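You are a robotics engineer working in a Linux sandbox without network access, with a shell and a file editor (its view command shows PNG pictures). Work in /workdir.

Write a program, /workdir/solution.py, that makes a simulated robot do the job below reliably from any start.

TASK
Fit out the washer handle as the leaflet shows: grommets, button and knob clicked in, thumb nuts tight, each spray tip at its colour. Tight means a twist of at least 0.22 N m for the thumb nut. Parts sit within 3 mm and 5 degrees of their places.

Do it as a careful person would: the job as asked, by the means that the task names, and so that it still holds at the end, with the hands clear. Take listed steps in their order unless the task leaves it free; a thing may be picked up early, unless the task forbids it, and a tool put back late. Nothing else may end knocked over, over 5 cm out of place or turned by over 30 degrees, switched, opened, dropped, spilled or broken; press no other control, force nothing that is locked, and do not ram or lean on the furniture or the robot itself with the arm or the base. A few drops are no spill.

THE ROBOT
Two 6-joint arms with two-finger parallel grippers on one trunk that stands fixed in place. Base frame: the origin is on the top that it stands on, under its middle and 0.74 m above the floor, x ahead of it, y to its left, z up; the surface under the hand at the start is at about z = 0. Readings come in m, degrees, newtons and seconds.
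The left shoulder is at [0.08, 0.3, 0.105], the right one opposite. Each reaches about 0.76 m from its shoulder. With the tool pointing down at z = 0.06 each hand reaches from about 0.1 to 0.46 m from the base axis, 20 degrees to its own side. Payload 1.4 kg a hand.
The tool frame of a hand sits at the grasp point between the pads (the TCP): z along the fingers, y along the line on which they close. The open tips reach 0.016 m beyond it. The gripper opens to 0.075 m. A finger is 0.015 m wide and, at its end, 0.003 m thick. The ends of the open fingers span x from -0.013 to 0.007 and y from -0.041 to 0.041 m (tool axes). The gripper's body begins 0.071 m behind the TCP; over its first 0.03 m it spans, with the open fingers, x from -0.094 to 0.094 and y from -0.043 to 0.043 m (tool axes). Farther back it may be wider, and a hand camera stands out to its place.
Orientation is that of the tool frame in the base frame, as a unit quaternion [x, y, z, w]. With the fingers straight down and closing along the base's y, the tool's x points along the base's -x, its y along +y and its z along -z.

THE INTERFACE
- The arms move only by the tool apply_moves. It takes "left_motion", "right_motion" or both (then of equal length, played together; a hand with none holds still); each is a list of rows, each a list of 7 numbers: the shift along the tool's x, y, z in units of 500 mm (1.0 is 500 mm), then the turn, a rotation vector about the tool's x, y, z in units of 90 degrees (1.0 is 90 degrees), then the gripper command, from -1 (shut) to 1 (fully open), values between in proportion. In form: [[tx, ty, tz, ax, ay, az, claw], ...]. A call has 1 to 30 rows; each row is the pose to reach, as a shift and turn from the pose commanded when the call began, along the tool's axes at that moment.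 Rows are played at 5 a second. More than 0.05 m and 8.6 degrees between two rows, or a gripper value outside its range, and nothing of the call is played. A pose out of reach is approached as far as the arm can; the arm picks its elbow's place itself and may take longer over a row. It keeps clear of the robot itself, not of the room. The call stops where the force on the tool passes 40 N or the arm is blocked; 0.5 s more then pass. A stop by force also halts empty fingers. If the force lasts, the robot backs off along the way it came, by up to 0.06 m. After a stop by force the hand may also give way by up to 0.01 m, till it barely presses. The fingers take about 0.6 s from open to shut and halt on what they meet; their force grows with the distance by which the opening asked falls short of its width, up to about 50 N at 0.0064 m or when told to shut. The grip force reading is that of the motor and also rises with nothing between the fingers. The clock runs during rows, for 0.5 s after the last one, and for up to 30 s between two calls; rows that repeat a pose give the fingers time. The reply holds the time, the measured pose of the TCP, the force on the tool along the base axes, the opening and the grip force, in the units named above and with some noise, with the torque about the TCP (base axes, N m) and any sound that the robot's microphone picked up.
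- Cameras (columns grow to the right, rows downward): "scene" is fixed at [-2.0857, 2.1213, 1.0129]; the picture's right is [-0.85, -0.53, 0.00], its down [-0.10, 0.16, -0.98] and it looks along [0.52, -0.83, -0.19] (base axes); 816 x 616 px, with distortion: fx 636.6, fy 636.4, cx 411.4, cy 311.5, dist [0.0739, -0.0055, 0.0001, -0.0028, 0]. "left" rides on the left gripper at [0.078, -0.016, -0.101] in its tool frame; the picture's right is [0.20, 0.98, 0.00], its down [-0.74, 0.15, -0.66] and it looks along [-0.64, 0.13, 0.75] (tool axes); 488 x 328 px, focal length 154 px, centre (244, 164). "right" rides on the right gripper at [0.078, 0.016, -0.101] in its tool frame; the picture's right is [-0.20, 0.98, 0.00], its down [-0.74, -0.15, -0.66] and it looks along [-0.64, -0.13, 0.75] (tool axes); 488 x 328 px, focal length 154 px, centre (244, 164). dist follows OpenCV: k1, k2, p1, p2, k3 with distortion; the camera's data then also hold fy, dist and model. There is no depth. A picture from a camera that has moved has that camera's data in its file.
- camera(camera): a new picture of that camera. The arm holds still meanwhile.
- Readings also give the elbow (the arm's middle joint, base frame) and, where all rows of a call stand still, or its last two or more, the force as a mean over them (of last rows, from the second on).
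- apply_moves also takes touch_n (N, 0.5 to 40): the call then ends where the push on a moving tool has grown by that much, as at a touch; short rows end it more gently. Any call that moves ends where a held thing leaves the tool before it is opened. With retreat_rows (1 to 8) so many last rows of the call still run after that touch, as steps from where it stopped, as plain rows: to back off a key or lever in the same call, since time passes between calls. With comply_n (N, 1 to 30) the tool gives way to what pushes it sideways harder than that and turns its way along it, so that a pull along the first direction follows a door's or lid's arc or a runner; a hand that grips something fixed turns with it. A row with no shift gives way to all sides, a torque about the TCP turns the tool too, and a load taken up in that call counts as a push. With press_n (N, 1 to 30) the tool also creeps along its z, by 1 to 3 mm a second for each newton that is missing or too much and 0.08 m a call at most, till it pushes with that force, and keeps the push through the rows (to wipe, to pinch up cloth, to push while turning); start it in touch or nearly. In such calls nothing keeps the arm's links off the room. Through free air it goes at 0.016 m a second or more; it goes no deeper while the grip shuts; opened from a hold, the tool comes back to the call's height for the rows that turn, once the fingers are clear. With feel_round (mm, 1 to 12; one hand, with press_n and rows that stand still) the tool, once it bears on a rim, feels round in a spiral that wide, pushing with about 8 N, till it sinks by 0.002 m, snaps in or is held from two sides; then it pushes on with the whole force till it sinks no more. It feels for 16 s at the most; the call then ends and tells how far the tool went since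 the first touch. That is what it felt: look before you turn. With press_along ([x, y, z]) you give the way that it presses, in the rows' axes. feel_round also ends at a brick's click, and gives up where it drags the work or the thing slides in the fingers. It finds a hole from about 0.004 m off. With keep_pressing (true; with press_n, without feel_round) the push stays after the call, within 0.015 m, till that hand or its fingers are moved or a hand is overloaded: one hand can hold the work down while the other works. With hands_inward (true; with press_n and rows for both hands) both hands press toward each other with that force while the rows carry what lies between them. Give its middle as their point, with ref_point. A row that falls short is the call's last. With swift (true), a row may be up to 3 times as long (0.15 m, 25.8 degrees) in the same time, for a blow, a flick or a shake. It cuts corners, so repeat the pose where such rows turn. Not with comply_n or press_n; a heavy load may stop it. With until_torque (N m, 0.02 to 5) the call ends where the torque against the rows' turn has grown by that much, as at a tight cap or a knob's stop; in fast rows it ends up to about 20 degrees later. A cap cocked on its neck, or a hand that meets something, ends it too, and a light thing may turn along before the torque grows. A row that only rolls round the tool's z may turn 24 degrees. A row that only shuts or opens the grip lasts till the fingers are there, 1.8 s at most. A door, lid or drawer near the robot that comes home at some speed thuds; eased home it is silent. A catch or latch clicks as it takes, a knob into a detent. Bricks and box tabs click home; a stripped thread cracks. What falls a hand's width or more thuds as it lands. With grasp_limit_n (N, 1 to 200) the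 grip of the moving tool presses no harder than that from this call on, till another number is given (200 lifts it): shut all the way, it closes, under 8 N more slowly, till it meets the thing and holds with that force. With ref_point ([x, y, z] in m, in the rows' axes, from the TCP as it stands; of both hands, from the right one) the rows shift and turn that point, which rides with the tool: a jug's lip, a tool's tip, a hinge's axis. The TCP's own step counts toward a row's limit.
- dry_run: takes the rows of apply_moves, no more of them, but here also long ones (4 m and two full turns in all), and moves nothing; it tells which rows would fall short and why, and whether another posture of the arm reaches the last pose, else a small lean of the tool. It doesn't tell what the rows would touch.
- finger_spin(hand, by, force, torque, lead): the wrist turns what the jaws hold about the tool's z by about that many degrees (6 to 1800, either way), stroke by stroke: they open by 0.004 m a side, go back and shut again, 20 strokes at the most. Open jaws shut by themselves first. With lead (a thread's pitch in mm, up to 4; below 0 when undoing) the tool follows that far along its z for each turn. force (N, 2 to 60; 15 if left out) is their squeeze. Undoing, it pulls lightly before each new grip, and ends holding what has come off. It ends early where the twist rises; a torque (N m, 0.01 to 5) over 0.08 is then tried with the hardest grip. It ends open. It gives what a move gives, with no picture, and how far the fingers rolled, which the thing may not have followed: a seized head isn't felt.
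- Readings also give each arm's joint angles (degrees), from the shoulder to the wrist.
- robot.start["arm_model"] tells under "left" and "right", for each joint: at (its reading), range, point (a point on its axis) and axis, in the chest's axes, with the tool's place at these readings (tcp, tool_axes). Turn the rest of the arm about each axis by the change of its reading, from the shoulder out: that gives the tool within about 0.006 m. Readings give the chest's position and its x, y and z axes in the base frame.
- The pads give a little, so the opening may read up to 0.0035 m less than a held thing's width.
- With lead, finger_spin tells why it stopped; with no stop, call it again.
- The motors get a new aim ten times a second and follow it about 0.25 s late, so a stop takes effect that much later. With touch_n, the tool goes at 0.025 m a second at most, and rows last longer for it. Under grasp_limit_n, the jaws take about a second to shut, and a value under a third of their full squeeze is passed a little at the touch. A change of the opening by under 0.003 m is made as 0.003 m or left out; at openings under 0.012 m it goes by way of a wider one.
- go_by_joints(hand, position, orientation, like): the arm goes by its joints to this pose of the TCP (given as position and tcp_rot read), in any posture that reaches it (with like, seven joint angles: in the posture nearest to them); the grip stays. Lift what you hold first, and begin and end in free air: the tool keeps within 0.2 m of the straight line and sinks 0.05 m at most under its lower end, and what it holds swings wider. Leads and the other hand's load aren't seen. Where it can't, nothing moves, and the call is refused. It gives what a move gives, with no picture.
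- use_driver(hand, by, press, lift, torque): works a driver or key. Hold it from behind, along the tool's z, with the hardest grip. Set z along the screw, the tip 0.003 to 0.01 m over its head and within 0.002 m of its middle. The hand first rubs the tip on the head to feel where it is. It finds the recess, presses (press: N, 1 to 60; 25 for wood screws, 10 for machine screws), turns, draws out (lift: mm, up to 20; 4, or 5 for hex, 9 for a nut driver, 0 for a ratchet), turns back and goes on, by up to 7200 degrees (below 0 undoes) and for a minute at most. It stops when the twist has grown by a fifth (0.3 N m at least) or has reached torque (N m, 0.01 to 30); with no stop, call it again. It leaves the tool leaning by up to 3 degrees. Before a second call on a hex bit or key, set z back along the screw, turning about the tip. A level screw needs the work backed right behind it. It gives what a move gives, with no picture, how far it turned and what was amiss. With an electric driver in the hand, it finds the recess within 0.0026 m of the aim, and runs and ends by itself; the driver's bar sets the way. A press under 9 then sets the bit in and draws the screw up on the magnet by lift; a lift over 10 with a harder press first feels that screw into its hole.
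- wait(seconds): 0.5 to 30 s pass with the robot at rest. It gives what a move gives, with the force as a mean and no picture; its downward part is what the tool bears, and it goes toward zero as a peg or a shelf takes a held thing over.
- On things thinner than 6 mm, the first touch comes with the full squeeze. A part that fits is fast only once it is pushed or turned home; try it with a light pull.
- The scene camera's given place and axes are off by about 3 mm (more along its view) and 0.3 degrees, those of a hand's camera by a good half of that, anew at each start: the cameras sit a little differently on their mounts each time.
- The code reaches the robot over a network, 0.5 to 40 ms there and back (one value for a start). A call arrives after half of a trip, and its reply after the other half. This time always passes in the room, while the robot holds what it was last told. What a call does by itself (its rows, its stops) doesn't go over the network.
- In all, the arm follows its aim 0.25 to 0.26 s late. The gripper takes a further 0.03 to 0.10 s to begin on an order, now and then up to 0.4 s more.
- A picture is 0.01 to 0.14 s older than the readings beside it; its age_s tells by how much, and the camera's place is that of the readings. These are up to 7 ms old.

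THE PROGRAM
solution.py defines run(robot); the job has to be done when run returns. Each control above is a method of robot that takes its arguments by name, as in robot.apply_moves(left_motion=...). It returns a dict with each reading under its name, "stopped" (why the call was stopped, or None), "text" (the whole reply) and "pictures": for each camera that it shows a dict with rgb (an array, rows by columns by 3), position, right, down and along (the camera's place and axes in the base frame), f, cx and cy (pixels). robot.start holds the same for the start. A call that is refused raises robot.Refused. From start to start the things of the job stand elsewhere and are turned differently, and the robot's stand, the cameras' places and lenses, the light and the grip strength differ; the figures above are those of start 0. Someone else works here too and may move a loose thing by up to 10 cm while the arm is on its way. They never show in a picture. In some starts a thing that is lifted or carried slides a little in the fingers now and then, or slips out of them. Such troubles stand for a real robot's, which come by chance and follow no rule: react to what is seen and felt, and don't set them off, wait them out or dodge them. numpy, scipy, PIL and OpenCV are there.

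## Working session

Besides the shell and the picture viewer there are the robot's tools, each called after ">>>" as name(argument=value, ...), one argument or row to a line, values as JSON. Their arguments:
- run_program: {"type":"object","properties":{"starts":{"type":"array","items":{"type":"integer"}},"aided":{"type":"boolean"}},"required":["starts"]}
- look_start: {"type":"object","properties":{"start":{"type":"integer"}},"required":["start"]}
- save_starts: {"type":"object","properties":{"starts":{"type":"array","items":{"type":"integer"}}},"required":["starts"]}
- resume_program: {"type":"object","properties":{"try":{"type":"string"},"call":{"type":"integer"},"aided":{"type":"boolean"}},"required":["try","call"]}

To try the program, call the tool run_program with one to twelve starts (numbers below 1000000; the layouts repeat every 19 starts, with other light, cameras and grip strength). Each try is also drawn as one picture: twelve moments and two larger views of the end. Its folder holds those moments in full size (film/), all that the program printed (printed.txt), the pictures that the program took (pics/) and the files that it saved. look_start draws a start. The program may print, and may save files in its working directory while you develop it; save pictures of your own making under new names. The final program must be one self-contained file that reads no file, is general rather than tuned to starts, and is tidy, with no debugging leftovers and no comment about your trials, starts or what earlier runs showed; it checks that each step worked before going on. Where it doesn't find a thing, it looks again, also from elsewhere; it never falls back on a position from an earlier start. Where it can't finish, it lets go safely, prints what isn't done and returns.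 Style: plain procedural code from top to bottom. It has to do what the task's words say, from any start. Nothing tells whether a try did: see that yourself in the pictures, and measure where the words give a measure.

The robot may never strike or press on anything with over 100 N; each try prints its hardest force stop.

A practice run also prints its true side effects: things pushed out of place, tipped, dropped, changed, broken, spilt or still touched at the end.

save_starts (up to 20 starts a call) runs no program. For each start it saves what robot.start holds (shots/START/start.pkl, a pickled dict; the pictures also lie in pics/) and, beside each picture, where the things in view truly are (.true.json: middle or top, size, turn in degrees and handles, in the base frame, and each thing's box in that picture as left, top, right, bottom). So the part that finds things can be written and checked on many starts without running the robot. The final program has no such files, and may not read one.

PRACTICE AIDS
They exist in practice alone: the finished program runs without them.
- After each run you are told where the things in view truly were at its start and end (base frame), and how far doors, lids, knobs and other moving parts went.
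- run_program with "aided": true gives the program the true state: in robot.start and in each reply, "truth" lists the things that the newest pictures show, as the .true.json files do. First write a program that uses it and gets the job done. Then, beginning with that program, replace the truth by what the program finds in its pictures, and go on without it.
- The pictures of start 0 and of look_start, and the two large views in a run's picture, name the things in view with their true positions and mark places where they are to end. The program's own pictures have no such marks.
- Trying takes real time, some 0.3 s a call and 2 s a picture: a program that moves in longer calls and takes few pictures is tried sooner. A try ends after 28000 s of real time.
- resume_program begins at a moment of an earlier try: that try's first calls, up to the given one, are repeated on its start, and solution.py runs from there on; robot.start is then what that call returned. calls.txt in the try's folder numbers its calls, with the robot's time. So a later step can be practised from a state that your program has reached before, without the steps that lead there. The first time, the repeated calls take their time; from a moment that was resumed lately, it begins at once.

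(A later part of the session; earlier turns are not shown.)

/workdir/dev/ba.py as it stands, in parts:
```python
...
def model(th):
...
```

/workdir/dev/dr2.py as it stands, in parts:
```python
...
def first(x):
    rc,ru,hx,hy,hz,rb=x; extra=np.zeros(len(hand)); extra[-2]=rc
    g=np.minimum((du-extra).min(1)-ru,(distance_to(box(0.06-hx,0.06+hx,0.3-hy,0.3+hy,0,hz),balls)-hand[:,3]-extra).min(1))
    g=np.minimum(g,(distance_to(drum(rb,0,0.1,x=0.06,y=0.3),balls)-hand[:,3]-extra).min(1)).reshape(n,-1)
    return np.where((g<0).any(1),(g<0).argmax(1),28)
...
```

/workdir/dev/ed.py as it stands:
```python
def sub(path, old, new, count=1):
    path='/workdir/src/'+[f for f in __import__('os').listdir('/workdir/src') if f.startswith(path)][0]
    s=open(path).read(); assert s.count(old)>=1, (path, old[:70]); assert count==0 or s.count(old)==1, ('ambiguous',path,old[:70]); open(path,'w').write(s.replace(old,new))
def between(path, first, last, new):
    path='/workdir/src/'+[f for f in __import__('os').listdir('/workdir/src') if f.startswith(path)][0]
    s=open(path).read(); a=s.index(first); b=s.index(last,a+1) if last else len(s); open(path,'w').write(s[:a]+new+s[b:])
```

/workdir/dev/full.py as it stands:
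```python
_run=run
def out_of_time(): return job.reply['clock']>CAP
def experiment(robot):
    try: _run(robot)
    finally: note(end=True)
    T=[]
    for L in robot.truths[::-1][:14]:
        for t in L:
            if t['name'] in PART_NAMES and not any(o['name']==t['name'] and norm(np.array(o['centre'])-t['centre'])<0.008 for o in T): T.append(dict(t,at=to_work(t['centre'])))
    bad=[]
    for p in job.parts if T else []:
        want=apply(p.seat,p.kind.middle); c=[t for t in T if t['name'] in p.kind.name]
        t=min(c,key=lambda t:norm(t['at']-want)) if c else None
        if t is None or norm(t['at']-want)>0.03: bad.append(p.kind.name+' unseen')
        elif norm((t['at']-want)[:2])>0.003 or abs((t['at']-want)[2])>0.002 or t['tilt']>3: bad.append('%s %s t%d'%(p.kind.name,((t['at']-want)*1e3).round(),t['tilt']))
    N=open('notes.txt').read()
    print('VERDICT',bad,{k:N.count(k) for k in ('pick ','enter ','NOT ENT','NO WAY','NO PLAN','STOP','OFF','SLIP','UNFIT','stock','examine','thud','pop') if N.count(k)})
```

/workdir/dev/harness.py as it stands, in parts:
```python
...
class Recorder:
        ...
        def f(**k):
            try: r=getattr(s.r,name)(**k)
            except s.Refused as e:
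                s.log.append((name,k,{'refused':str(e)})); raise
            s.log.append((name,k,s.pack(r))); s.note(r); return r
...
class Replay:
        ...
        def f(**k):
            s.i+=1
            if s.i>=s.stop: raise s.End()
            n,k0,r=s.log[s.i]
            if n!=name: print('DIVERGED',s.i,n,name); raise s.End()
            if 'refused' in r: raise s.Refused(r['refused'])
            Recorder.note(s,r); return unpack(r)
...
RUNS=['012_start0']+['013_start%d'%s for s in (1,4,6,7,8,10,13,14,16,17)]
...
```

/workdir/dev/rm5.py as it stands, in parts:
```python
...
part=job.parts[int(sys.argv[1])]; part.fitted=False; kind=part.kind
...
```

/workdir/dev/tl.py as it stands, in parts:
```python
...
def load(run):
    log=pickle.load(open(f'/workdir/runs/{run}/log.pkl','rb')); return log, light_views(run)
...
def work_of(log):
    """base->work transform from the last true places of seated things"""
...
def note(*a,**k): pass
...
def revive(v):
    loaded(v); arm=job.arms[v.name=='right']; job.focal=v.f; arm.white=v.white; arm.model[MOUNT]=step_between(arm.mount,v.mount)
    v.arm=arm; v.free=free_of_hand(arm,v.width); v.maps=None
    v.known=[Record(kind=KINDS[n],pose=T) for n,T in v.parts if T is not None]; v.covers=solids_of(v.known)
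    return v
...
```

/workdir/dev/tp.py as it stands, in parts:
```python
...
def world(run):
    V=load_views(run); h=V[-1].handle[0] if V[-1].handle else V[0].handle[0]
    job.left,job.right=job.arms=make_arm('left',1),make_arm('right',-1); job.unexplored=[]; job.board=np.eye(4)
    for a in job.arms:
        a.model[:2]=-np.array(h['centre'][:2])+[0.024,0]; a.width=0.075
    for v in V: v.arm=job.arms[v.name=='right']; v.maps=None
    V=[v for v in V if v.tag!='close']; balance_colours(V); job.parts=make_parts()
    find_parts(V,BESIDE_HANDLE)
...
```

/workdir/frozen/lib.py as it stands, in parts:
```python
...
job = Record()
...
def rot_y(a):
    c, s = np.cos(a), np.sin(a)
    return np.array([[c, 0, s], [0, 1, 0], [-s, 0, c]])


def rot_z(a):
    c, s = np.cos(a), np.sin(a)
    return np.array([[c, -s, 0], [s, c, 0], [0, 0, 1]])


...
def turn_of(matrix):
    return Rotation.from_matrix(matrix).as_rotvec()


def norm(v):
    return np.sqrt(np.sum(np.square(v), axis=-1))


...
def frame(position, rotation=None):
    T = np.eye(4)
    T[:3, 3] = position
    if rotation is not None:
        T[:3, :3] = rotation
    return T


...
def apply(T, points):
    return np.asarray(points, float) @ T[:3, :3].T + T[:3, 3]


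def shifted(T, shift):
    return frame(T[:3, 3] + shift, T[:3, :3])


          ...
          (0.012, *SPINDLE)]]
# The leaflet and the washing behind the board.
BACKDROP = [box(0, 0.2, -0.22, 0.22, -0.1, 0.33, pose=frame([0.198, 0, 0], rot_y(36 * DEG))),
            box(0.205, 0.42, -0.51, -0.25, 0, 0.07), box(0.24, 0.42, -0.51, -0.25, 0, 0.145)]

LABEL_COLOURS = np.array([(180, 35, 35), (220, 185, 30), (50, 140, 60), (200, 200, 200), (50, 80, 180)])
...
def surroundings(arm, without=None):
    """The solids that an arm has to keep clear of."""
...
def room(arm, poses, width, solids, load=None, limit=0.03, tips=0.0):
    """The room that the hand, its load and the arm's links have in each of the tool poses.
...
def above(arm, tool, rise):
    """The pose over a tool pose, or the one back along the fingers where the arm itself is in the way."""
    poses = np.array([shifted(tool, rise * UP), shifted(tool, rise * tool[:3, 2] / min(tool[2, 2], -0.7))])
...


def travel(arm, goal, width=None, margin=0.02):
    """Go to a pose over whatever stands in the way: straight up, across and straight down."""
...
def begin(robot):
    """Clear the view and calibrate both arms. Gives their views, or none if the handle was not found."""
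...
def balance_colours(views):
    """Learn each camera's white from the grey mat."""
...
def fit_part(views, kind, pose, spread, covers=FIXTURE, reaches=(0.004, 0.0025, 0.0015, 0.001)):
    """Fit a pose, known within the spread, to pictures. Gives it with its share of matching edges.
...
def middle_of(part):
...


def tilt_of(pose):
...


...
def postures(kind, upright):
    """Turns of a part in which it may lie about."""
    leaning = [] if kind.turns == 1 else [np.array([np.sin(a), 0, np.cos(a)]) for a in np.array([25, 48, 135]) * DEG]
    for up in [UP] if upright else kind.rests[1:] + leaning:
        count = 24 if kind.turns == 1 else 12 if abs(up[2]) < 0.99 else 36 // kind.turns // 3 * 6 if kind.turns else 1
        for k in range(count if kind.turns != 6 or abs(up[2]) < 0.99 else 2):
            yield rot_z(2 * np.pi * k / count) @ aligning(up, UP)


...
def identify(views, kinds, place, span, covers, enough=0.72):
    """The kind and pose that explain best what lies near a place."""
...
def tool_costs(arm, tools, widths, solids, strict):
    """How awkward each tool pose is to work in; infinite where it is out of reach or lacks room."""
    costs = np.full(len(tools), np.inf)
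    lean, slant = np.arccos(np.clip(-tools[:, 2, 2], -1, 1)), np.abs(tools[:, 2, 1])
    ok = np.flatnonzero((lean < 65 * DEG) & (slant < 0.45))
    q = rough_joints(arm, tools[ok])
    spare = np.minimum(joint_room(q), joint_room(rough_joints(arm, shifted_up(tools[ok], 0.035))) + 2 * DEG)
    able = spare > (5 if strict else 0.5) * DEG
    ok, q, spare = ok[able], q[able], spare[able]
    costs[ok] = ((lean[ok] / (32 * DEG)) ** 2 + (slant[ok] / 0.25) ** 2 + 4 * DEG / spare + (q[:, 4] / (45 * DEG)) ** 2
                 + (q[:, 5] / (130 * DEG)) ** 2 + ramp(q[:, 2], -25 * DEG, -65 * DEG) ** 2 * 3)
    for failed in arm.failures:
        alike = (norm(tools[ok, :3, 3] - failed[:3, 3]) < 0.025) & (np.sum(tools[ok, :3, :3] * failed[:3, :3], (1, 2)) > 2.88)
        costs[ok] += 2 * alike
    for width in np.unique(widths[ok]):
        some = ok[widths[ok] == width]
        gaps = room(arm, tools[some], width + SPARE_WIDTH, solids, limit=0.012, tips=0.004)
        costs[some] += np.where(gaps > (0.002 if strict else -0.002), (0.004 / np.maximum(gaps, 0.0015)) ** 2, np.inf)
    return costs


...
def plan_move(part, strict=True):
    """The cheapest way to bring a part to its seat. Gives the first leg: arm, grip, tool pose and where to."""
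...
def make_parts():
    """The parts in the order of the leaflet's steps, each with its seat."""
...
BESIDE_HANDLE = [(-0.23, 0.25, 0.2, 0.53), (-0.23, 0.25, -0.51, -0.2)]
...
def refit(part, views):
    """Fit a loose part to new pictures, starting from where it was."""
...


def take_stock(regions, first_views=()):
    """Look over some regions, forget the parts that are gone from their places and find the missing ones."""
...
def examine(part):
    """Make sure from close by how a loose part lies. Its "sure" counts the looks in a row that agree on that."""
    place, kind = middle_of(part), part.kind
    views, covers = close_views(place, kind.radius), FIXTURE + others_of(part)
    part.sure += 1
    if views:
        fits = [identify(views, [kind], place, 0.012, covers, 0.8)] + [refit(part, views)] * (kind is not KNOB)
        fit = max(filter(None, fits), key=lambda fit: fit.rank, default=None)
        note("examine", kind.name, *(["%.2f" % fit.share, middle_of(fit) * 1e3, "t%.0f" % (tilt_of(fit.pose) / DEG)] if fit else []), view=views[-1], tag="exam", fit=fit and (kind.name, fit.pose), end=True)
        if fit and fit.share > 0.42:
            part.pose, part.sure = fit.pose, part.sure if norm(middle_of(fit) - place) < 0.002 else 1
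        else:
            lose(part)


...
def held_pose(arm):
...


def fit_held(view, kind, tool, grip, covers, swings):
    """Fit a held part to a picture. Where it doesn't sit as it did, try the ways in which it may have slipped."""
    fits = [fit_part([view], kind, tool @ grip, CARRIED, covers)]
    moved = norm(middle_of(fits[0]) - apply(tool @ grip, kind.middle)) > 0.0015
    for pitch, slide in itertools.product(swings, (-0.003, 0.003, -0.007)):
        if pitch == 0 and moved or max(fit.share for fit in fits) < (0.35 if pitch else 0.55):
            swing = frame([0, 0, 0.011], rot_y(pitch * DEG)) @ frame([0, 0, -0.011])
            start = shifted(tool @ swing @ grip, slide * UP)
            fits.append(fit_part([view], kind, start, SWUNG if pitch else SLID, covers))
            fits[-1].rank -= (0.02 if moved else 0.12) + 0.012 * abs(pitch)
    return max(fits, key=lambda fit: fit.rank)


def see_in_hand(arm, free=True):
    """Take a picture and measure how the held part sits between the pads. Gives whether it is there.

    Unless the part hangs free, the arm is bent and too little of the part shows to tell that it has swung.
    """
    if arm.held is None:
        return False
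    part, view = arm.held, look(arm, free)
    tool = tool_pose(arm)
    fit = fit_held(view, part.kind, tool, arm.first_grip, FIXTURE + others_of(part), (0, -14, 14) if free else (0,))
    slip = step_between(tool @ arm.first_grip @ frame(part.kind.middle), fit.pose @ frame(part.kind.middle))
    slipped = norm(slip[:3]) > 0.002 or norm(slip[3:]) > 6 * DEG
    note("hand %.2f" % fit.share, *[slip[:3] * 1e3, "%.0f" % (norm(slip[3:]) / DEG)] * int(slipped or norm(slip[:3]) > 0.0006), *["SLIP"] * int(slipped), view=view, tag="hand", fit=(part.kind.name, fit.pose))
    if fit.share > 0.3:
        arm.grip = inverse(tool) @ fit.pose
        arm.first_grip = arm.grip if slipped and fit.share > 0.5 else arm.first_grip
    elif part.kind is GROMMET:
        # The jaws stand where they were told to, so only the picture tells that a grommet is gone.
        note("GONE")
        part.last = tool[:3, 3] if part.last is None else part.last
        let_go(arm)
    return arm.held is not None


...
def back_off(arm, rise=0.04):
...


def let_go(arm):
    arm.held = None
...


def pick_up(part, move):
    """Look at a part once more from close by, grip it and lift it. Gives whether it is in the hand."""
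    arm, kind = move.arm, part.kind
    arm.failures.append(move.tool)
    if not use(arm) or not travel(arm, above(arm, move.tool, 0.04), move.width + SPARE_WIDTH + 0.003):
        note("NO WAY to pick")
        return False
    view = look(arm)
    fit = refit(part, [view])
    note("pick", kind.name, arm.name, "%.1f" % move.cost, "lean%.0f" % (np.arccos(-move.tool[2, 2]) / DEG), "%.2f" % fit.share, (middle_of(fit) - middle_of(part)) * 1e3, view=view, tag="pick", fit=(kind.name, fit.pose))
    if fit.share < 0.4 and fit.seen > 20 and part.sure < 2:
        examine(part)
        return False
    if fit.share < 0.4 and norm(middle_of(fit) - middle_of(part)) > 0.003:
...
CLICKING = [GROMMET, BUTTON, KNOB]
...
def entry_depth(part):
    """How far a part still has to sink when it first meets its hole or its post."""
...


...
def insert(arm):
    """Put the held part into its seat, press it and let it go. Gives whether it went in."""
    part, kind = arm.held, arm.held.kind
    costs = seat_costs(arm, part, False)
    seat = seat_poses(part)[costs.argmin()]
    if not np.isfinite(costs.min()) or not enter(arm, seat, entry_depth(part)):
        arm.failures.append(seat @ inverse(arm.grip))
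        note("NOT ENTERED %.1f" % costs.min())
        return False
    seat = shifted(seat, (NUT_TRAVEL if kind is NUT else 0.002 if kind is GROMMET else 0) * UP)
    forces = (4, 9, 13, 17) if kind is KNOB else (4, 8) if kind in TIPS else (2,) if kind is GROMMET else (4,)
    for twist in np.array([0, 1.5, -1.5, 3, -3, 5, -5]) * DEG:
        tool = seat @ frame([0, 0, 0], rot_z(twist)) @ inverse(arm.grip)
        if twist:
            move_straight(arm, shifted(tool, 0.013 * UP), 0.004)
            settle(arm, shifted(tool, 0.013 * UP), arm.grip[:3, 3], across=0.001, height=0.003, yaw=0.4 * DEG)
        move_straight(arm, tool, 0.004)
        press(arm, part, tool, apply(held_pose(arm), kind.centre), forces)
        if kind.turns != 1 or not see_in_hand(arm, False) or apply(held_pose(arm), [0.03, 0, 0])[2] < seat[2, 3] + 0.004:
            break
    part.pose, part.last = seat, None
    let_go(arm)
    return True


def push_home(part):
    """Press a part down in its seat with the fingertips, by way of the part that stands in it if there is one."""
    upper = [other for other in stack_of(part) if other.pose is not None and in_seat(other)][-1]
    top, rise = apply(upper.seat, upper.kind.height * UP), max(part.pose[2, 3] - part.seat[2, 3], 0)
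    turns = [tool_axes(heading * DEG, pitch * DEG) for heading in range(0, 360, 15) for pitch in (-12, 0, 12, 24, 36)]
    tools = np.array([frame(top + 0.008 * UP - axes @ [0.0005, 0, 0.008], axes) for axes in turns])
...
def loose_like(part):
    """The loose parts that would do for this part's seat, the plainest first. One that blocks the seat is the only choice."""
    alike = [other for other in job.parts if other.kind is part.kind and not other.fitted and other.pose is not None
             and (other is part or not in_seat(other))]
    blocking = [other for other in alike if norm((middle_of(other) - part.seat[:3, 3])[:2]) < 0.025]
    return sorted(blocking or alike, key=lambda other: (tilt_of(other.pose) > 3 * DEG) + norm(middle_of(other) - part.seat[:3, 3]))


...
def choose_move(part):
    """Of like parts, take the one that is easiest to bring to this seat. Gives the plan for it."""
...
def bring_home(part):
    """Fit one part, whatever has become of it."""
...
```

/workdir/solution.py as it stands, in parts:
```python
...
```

View /tmp/m.png

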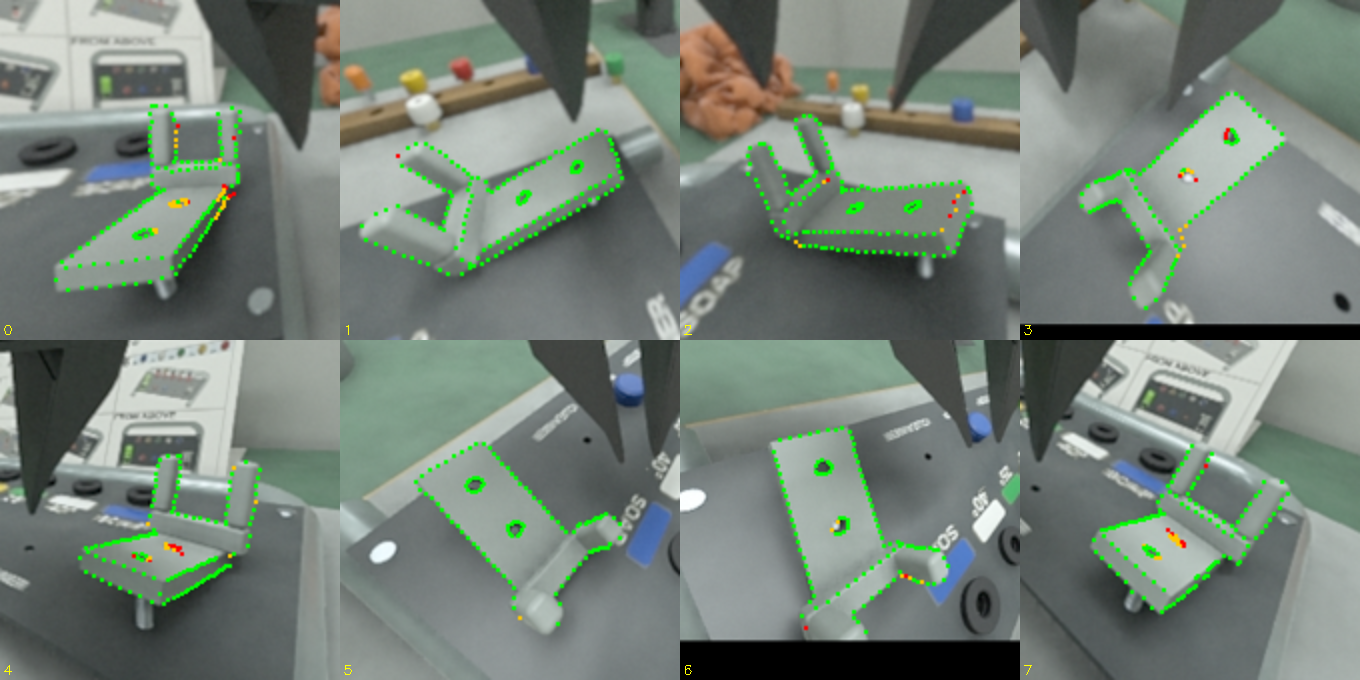

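```bash
cd /workdir/dev; cp -r ../src /tmp/src_033; cat > _e.py <<'E'
from ed import *
sub('p5','''    leaning = [] if kind.turns == 1 else [np.array([np.sin(a), 0, np.cos(a)]) for a in np.array([25, 48, 135]) * DEG]
''','''    leaning = [rot_y(tilt * DEG) @ UP for tilt in ((-20, 20) if kind.turns == 1 else (25, 48, 135))]
''')
sub('p7','''        fits = [identify(views, [kind], place, 0.012, covers, 0.8)] + [refit(part, views)] * (kind is not KNOB)
        fit = max(filter(None, fits), key=lambda fit: fit.rank, default=None)
''','''        fits = [identify(views, [kind], place, 0.012, covers, 0.8)] + [refit(part, views)] * (kind is not KNOB)
        fit = max(filter(None, fits), key=lambda fit: fit.rank, default=None)
        farther = fit and fit.share < 0.6 and identify(views, [kind], place, 0.026, covers, 0.8)
        fit = farther if farther and farther.share > max(fit.share + 0.1, 0.55) else fit
''')
between('p7','def fit_held','def see_in_hand','''def swung(grip, pitch):
    """A grip after the part has swung between the pads by so many degrees."""
    return frame([0, 0, 0.011], rot_y(pitch * DEG)) @ frame([0, 0, -0.011]) @ grip


def fit_held(view, kind, tool, grip, covers, swings):
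    """Fit a held part to a picture. Where it doesn't sit as it did, try the ways in which it may have slipped."""
    fits = [fit_part([view], kind, tool @ grip, CARRIED, covers)]
    moved = norm(middle_of(fits[0]) - apply(tool @ grip, kind.middle)) > 0.0015
    # A bracket is held at its far end, so it swings as soon as its plate bears on the stud.
    for pitch in (-13, -6, 6, 13) if kind.turns == 1 else ():
        fits.append(fit_part([view], kind, tool @ swung(grip, pitch), CARRIED, covers))
        fits[-1].rank -= 0.1
    for pitch, slide in itertools.product(swings, (-0.003, 0.003, -0.007)):
        if pitch == 0 and moved or max(fit.share for fit in fits) < (0.35 if pitch else 0.55):
            start = shifted(tool @ swung(grip, pitch), slide * UP)
            fits.append(fit_part([view], kind, start, SWUNG if pitch else SLID, covers))
            fits[-1].rank -= (0.02 if moved else 0.12) + 0.012 * abs(pitch)
    return max(fits, key=lambda fit: fit.rank)


''')
sub('p7','''        if kind.turns != 1 or not see_in_hand(arm, False) or apply(held_pose(arm), [0.03, 0, 0])[2] < seat[2, 3] + 0.004:
            break
    part.pose, part.last = seat, None
    let_go(arm)
    return True
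''','''        if kind.turns != 1 or not see_in_hand(arm, False) or apply(held_pose(arm), [0.03, 0, 0])[2] < seat[2, 3] + 0.004:
            part.pose, part.last = seat, None
            let_go(arm)
            return True
        if held_pose(arm)[2, 3] > seat[2, 3] + entry_depth(part) - 0.003:
            break
    note("NOT DOWN")
    arm.failures.append(tool)
    back_off(arm, 0.025)
    job.shaken = True
    return False
''')
sub('p7','''def pick_up(part, move):
    """Look at a part once more from close by, grip it and lift it. Gives whether it is in the hand."""
    arm, kind = move.arm, part.kind
    arm.failures.append(move.tool)
    if not use(arm) or not travel(arm, above(arm, move.tool, 0.04), move.width + SPARE_WIDTH + 0.003):
''','''def opening_for(part, move):
    """The opening that keeps the fingers farthest from both the part and what lies round it."""
    spares, solids = np.array([0.007, 0.0095, 0.012]), surroundings(move.arm, part)
    gaps = [room(move.arm, move.tool[None], move.width + 2 * spare, solids, tips=0.004)[0] for spare in spares]
    return move.width + 2 * spares[np.argmax(np.minimum(spares, gaps).round(3))]


def pick_up(part, move):
    """Look at a part once more from close by, grip it and lift it. Gives whether it is in the hand."""
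    arm, kind = move.arm, part.kind
    arm.failures.append(move.tool)
    if not use(arm) or not travel(arm, above(arm, move.tool, 0.04), opening_for(part, move)):
''')
sub('p8','''    """The loose parts that would do for this part's seat, the plainest first. One that blocks the seat is the only choice."""''',
'''    """The loose parts that would do for this part's seat, the plainest first. One that blocks it is the only choice."""''')
sub('p2','''# The leaflet and the washing behind the board.
BACKDROP = [box(0, 0.2, -0.22, 0.22, -0.1, 0.33, pose=frame([0.198, 0, 0], rot_y(36 * DEG))),
            box(0.205, 0.42, -0.51, -0.25, 0, 0.07), box(0.24, 0.42, -0.51, -0.25, 0, 0.145)]
''','''# The leaflet and the washing behind the board. The washing's hem is soft, so the fingers may brush it at need.
HEM = box(0.205, 0.42, -0.51, -0.25, 0, 0.07)
BACKDROP = [box(0, 0.2, -0.22, 0.22, -0.1, 0.33, pose=frame([0.198, 0, 0], rot_y(36 * DEG))),
            box(0.24, 0.42, -0.51, -0.25, 0, 0.145), HEM]
''')
sub('p6','''    for width in np.unique(widths[ok]):
''','''    solids = [solid for solid in solids if strict or solid is not HEM]
    for width in np.unique(widths[ok]):
''')
E
python _e.py; cat > _e.py <<'E'
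from tl import *
import time
log,views=load('033_start99')
for ks in ((125,126),(123,124),(127,128,129,130),(173,174),(180,181)):
    V=[revive(views[k]) for k in ks]
    t=time.time(); f=identify(V,[HOLDER],np.array([-0.037,-0.145,0.075]),0.012,FIXTURE,0.8); print(ks,'%.2f'%f.share,middle_of(f)*1e3,'%.0f'%(tilt_of(f.pose)/DEG),'%.1f s'%(time.time()-t))
E
python _e.py; cat tq.py | head -50; cat rm5.py
```

```text
(125, 126) 0.68 [ -29.4556 -147.0922   85.4648] 21 0.7 s
(123, 124) 0.67 [ -29.8931 -146.6658   85.6888] 21 0.6 s
(127, 128, 129, 130) 0.63 [ -29.4579 -146.2693   85.4178] 21 1.0 s
(173, 174) 0.86 [ -28.5537 -145.7569   84.3703] 19 0.7 s
(180, 181) 0.59 [ -28.6909 -144.8903   84.1046] 19 0.7 s
from tp import *
for run in [r for r in RUNS if len(sys.argv)<2 or r.split('start')[1] in sys.argv[1:]]:
    world(run); out=[]
    for p in job.parts:
        if not loose_like(p): continue
        m=choose_move(p)
        if m:
            k=[i for i,g in enumerate(p.kind.grips) if g is m.grip or np.allclose(g,m.grip)][0]; gc=p.kind.grip_costs[k]
            pitch=np.arccos(-m.grip[2,2])/DEG
            if p.kind is NUT or gc>0 and not m.stopovers: out.append(f"{p.kind.name[:5]}{apply(inverse(base_frame(m.arm.model)),middle_of(p))[:2].round(2)} gc{gc:.1f} p{pitch:.0f} c{m.cost:.1f}{' via' if m.stopovers else ''}")
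        p.pose=p.seat; p.fitted=True
    print(run,out,flush=True)
from tl import *
job.parts=make_parts()
rng=np.random.default_rng(1)
for a in job.arms: a.model[:2]=[-0.315,-0.09]; a.width=.075
for p in job.parts[:int(sys.argv[2])]: p.pose=p.seat; p.fitted=True
part=job.parts[int(sys.argv[1])]; part.fitted=False; kind=part.kind
xs=np.arange(0.3,-0.3,-0.025); ys=np.arange(0.5,-0.55,-0.03)
print(kind.name,[np.round(np.arccos(r[2])/DEG) for r in kind.rests])
rows=[[] for x in xs]
for up in [kind.rests[int(i)] for i in sys.argv[3].split(',')]:
  for x,row in zip(xs,rows):
    s=''
    for y in ys:
        spot=np.array([x,y,0.]); spot[2]=floor_under(spot)
        T=standing_at(kind,spot,rot_z(rng.uniform(0,6.28))@aligning(up,UP)); part.pose=None
        skin=apply(T,kind.skin)
        feet=placed([drum(0.04,0,.1,x=.06,y=s*.3) for s in (1,-1)]+[drum(.05,0,.1)],base_frame(job.left.model))
        if drop_height(skin)>0.001 or gap_of(skin[None],np.zeros(1),others_of(part)+BACKDROP+feet)[0]<0.001: s+=' '; continue
        part.pose=T
        c=min(reach_table(a,part,pick_poses(kind,T),False)[1].min() for a in job.arms)
        s+='#' if c==np.inf else '+' if c>9 else '.'
    row.append(s)
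for x,row in zip(xs,rows): print('%5.0f'%(x*1e3),' | '.join(row))
```

```bash
cd /workdir/dev; cat > _e.py <<'E'
from tl import *
import time
job.parts=make_parts()
log,views=load('033_start97'); W=work_of(log)
for a in job.arms: a.model[:3]=W[:3,3]; a.model[3:6]=turn_of(W[:3,:3]); a.width=.075
for p in job.parts[:16]: p.pose=p.seat; p.fitted=True
p=job.parts[16]; p.pose=np.load('/tmp/cl.npy')
t=time.time(); m=plan_move(p); print(m and (m.arm.name,m.cost,m.tool.round(2),len(m.stopovers),opening_for(p,m)),time.time()-t)
if m:
    a=m.arm; print(room(a,m.tool[None],m.width+SPARE_WIDTH,[HEM]),room(a,above(a,m.tool,0.04)[None],m.width+SPARE_WIDTH,[HEM]))
p.pose=frame([0.1985,-0.2386,0]); m=plan_move(p); print(m.cost,opening_for(p,m))
job.parts=make_parts()
for p in job.parts[:8]: p.pose=p.seat; p.fitted=True
p=job.parts[8]; p.pose=frame([-0.0285,-0.1458,0.0844],rot_z(-6*DEG)@rot_y(20*DEG))@frame(-HOLDER.middle)
m=plan_move(p); print(m and (m.arm.name,m.cost,m.tool.round(2),len(m.stopovers),opening_for(p,m)))
E
python _e.py; cat > _e.py <<'E'
from tp import *
import collections
C=collections.Counter()
for run in RUNS:
    world(run); out=[]
    for p in job.parts:
        if not loose_like(p): continue
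        m=choose_move(p)
        if m: out.append('%s%d'%(p.kind.name[0],round((opening_for(p,m)-m.width)*1e3)))
        p.pose=p.seat; p.fitted=True
    print(run,' '.join(out),flush=True)
E
timeout 500 python _e.py
```

```text
('right', np.float64(26.934957495027653), array([[-0.69, -0.56,  0.46,  0.2 ],
       [-0.62,  0.79,  0.04, -0.25],
       [-0.38, -0.26, -0.89,  0.02],
       [ 0.  ,  0.  ,  0.  ,  1.  ]]), 12, np.float64(0.028999999999999998)) 5.086299657821655
[-0.0126] [-0.0126]
3.7585553149465243 0.028999999999999998
('right', np.float64(2.25167345039078), array([[-0.99,  0.1 ,  0.07,  0.01],
       [ 0.1 ,  0.99, -0.01, -0.15],
       [-0.07,  0.  , -1.  ,  0.09],
       [ 0.  ,  0.  ,  0.  ,  1.  ]]), 0, np.float64(0.06659999999999999))
012_start0 g24 g24 g24 g14 g14 s24 s14 h24 g24 t19 t19 r14 y14 g24 w19 b14 t19
013_start1 g19 g19 g19 g19 g19 s24 s14 h24 g24 t19 t19 r19 y14 g24 w24 b14 t19
013_start4 g19 g19 g19 g19 g19 s24 s14 h24 g19 t19 t19 r19 y14 g24 w19 b24 t24
013_start6 g19 g19 g19 g14 g19 s24 s14 h24 g24 t19 t19 r14 y19 g19 w24 b24 t14
013_start7 g19 g19 g14 g19 g24 s24 s14 h24 g24 t19 t19 r19 y14 g14 w14 b24 t24
013_start8 g19 g19 g19 g14 g19 s24 s14 h24 g24 t14 t19 r14 y19 g19 w14 b24 t24
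013_start10 g19 g19 g24 g24 g24 s14 s14 h24 g24 t24 t19 r24 y24 g19 w19 b14 t24
013_start13 g19 g19 g19 g24 g19 s24 s14 h24 g24 t19 t19 r14 y14 g24 w19 b14 t14
013_start14 g14 g19 g19 g24 g14 s24 s14 h14 g14 t24 t19 r14 y19 g19 w14 b24 t24
013_start16 g19 g19 g19 g19 g14 s24 s14 h24 g24 t14 t19 r14 y24 g14 w14 b24 t19
013_start17 g19 g19 g19 g14 g24 s24 s14 h24 g24 t24 t19 r14 y14 g19 w14 b24 t19
```

```bash
cd /workdir; cat dev/e21.py; cat exp.sh; cat build.sh; sed -n 575,600p runs/033_start99/calls.txt | tr '\n' ';'; echo; sed -n 958,966p runs/033_start97/calls.txt | tr '\n' ';'; tail -3 runs/033_start97/calls.txt
```

```text
# from the middle of a try: the hook's nut lies at the left foot
_draw_out=draw_out
def draw_out(part):
    pickle.dump(dict(models=[a.model for a in job.arms],poses=[p.pose for p in job.parts],board=job.board,k=job.parts.index(part)),open('state.pkl','wb'))
    r=_draw_out(part); note('draw_out',r); return r
def experiment(robot):
    views=begin(robot)
    for k,p in enumerate(job.parts[:9]): p.pose=p.seat; p.fitted=True; p.clicked=p.kind in CLICKING
    take_stock([(-0.25,0.0,0.08,0.28)],views)
    p=job.parts[9]; print(middle_of(p) if p.pose is not None else None)
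    bring_home(p); note('==',p.fitted,end=True); print(open('notes.txt').read())
#!/bin/bash
# exp.sh dev/eN.py [CAP]: make solution.py run an experiment with a frozen copy of the library
rm -rf /workdir/frozen; mkdir /workdir/frozen; cat /workdir/src/p*.py > /workdir/frozen/lib.py
cat > /workdir/solution.py <<F
import sys; sys.path.insert(0,'/workdir/dev')
from harness import *
import resource
CAP=${2:-2000}
exec(compile(open('/workdir/frozen/lib.py').read(),'lib.py','exec'))
exec(compile(open('/workdir/dev/aid.py').read(),'aid.py','exec'))
exec(compile(open('/workdir/$1').read(),'$1','exec'))
def run(robot):
    r=Recorder(robot); t0=time.time()
    try: experiment(r)
    except Exception as e: print('CRASH',repr(e),[(os.path.basename(f.filename),f.lineno,f.name) for f in traceback.extract_tb(e.__traceback__)[1:]])
    finally:
        r.dump(); pickle.dump(LIGHT,open('light_views.pkl','wb')); print('cpu',round(time.process_time()-r.cpu),'wall',round(time.time()-t0),'MB',resource.getrusage(0).ru_maxrss>>10)
F
#!/bin/bash
# build.sh: the self-contained program, without the note() lines, in final.py
cat /workdir/src/p1*.py > /tmp/cat.py
for f in /workdir/src/p[2-9]*.py; do printf '\n\n' >> /tmp/cat.py; cat $f >> /tmp/cat.py; done
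grep -vE '^\s*note\(' /tmp/cat.py > /workdir/final.py
python /workdir/dev/lint.py /workdir/final.py
575 770.2 s camera;576 773.0 s apply_moves;577 773.1 s camera;578 776.3 s apply_moves;579 776.3 s camera;580 779.1 s apply_moves;581 779.2 s camera;582 782.2 s apply_moves;583 782.2 s camera;584 786.8 s apply_moves;585 786.8 s camera;586 791.1 s apply_moves;587 791.1 s camera;588 795.2 s apply_moves;589 799.7 s apply_moves;590 801.2 s apply_moves;591 801.3 s camera;592 805.9 s apply_moves;593 808.6 s apply_moves;594 808.7 s camera;595 813.3 s apply_moves;596 814.8 s apply_moves;597 814.9 s camera;598 817.7 s apply_moves;599 817.7 s camera;600 820.9 s apply_moves;
958 1496.1 s apply_moves;959 1497.7 s apply_moves;960 1499.0 s apply_moves;961 1503.9 s apply_moves;962 1508.0 s apply_moves;963 1508.1 s camera;964 1512.7 s apply_moves;965 1515.9 s apply_moves;966 1515.9 s camera;1034 1641.7 s apply_moves
1035 1641.7 s camera
1036 1647.5 s apply_moves
```

```bash
cd /workdir; cat > dev/e22.py <<'E'
# from the middle of a try: the holder leans on its stud, or the cleaner lies by the washing
def out_of_time(): return False
def experiment(robot):
    k=8 if robot.start['clock']<1000 else 16
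    views=begin(robot)
    for p in job.parts[:k]: p.pose=p.seat; p.fitted=True; p.clicked=p.kind in CLICKING
    p=job.parts[k]
    if k==8:
        take_stock(BESIDE_HANDLE,views); p.pose=p.seat
    else:
        job.unexplored=[]; balance_colours(views); p.pose=frame([0.1985,-0.2386,0])
    examine(p)
    bring_home(p); note('==',p.fitted,end=True); print(open('notes.txt').read())
E
./exp.sh dev/e22.py 3000
```

```text
(no output)
```

>>> resume_program(
  try="033_start97",
  call=962,
  aided=true,
)

```text
start 97: the program ran to its end; ended at 1508 s after 0 calls; force stops 0; side effects: none; picture: runs/034_start97/film.png
truly, at the start (base frame, m): washer handle middle [0.339, 0.09, 0.037], turned -90.0 degrees; spray tip middle [0.321, -0.293, 0.029], turned 120.0 degrees; spray tip middle [0.41, -0.25, 0.033], turned -90.0 degrees; spray tip middle [0.393, -0.293, 0.029], turned 90.0 degrees; hose hook middle [0.134, 0.469, 0.028], turned 170.0 degrees; gun holder middle [0.383, 0.35, 0.038], turned -90.0 degrees; tip cleaner middle [0.511, -0.147, 0.021], turned -26.0 degrees; grommet middle [0.328, -0.21, 0.02], turned 2.0 degrees; grommet middle [0.395, -0.17, 0.02], turned -90.0 degrees; grommet middle [0.447, -0.208, 0.02], turned 127.0 degrees; thumb nut middle [0.242, 0.4, 0.021], turned 43.0 degrees; thumb nut middle [0.331, 0.454, 0.021], turned -81.0 degrees; stop button middle [0.365, 0.516, 0.024], turned 8.0 degrees; soap knob middle [0.462, 0.375, 0.021], turned 119.0 degrees; orange t-shirt middle [0.616, -0.284, 0.046], its own corners (two of the hem, then the upper outer ends) [[0.518, -0.241, 0.002], [0.55, -0.26, 0.001], [0.52, -0.324, 0.03], [0.52, -0.309, 0.004]], the middle of its top edge [0.675, -0.305,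 0.079], 12% lying open; handle board middle [0.335, 0.09, 0.016], turned -90.0 degrees
truly, at the end (base frame, m): washer handle middle [0.337, 0.093, 0.037], turned -90.0 degrees; hose hook middle [0.287, 0.238, 0.073], turned -91.0 degrees; gun holder middle [0.276, -0.051, 0.072], turned -90.0 degrees; tip cleaner middle [0.522, -0.158, 0.008], turned 126.0 degrees; thumb nut middle [0.255, 0.238, 0.063], turned 2.0 degrees; thumb nut middle [0.253, -0.052, 0.063], turned -176.0 degrees; stop button middle [0.274, 0.158, 0.048], turned -42.0 degrees; soap knob middle [0.274, 0.093, 0.056], turned 75.0 degrees; orange t-shirt middle [0.616, -0.284, 0.046], its own corners (two of the hem, then the upper outer ends) [[0.518, -0.241, 0.002], [0.55, -0.26, 0.001], [0.52, -0.324, 0.03], [0.52, -0.309, 0.004]], the middle of its top edge [0.675, -0.305, 0.079], 12% lying open; handle board middle [0.335, 0.09, 0.016], turned -90.0 degrees; mat middle [0.195, -0.23, -0.205], turned -180.0 degrees; folded orange t-shirt middle [0.198, -0.315, -0.189], turned 179.0 degrees; handle panel leaflet middle [0.622, 0.135, 0.133], turned -90.0 degrees; blue tray middle [0.195, 0.53, -0.196], turned -90.0 degrees; dish middle [0.11, -0.035, -0.179], turned -180.0 degrees
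CRASH KeyError('left') [('e22.py', 5, 'experiment'), ('lib.py', 1090, 'begin')]
cpu 0 wall 0 MB 83
```

```bash
cd /workdir; sed -i "s|    views=begin(robot)|    robot.start=dict(robot.start,pictures=robot.camera(camera='left')['pictures']); views=begin(robot)|" dev/e22.py; ./exp.sh dev/e22.py 3000
```

```text
(no output)
```

>>> resume_program(
  try="033_start97",
  call=962,
  aided=true,
)

```text
start 97: the program ran to its end; ended at 1695 s after 102 calls; force stops 0; side effects: none; picture: runs/035_start97/film.png
truly, at the start (base frame, m): washer handle middle [0.339, 0.09, 0.037], turned -90.0 degrees; spray tip middle [0.321, -0.293, 0.029], turned 120.0 degrees; spray tip middle [0.41, -0.25, 0.033], turned -90.0 degrees; spray tip middle [0.393, -0.293, 0.029], turned 90.0 degrees; hose hook middle [0.134, 0.469, 0.028], turned 170.0 degrees; gun holder middle [0.383, 0.35, 0.038], turned -90.0 degrees; tip cleaner middle [0.511, -0.147, 0.021], turned -26.0 degrees; grommet middle [0.328, -0.21, 0.02], turned 2.0 degrees; grommet middle [0.395, -0.17, 0.02], turned -90.0 degrees; grommet middle [0.447, -0.208, 0.02], turned 127.0 degrees; thumb nut middle [0.242, 0.4, 0.021], turned 43.0 degrees; thumb nut middle [0.331, 0.454, 0.021], turned -81.0 degrees; stop button middle [0.365, 0.516, 0.024], turned 8.0 degrees; soap knob middle [0.462, 0.375, 0.021], turned 119.0 degrees; orange t-shirt middle [0.616, -0.284, 0.046], its own corners (two of the hem, then the upper outer ends) [[0.518, -0.241, 0.002], [0.55, -0.26, 0.001], [0.52, -0.324, 0.03], [0.52, -0.309, 0.004]], the middle of its top edge [0.675, -0.305, 0.079], 12% lying open; handle board middle [0.335, 0.09, 0.016], turned -90.0 degrees
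truly, at the end (base frame, m): washer handle middle [0.337, 0.093, 0.037], turned -90.0 degrees; spray tip middle [0.374, 0.193, 0.055], turned 176.0 degrees; spray tip middle [0.375, 0.142, 0.055], turned -41.0 degrees; spray tip middle [0.373, 0.092, 0.055], turned 39.0 degrees; spray tip middle [0.374, 0.042, 0.055], turned 144.0 degrees; spray tip middle [0.373, -0.008, 0.055], turned -66.0 degrees; hose hook middle [0.287, 0.238, 0.073], turned -91.0 degrees; gun holder middle [0.276, -0.051, 0.072], turned -90.0 degrees; tip cleaner middle [0.273, 0.028, 0.049], turned -35.0 degrees; grommet middle [0.374, 0.093, 0.047], turned -143.0 degrees; grommet middle [0.374, 0.193, 0.047], turned -43.0 degrees; grommet middle [0.374, 0.043, 0.047], turned 82.0 degrees; grommet middle [0.374, 0.143, 0.047], turned -53.0 degrees; grommet middle [0.373, -0.007, 0.047], turned 107.0 degrees; thumb nut middle [0.255, 0.238, 0.063], turned 2.0 degrees; thumb nut middle [0.253, -0.052, 0.063], turned -176.0 degrees
#41 v13 examine tip cleaner 0.79 [208.6 -249.2 5.4] t88
#58 v16 pick tip cleaner right 32.2 lean21 0.85 [0.5 -0.2 0.1] e [0.4 0.3 0.9] w13.3 grip 0.77 [0.2 0.1 0.0] down 0 1.0 [-176.0 8.9 5.5] t84 0.4 hand 0.72
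#65 v18 wide examine tip cleaner 0.81 [-175.7 -12.7 7.7] t88
#97 v22 pick tip cleaner right 9.2 lean40 0.85 [-0.2 0.8 0.1] e [-0.1 0.3 -0.4] w13.3 UNFIT 78 0.38 grip 0.38 [1.1 1.4 0.3] hand 0.73 [-0.1 0.1 -3.9] 0 SLIP hand 0.74 enter [0.7 -1.3 -9.2] t0.3 4:-5.3
#103 v25 seen2 0.93 [0.2 0.1 0.0] t1
#103 v25 == True

cpu 25 wall 297 MB 420
```

```bash
cd /workdir; ./build.sh; ./exp.sh dev/full.py 2900
```

```text
unused globals []
attributes never read set()
2462 lines; longer than 130: [2348]
```

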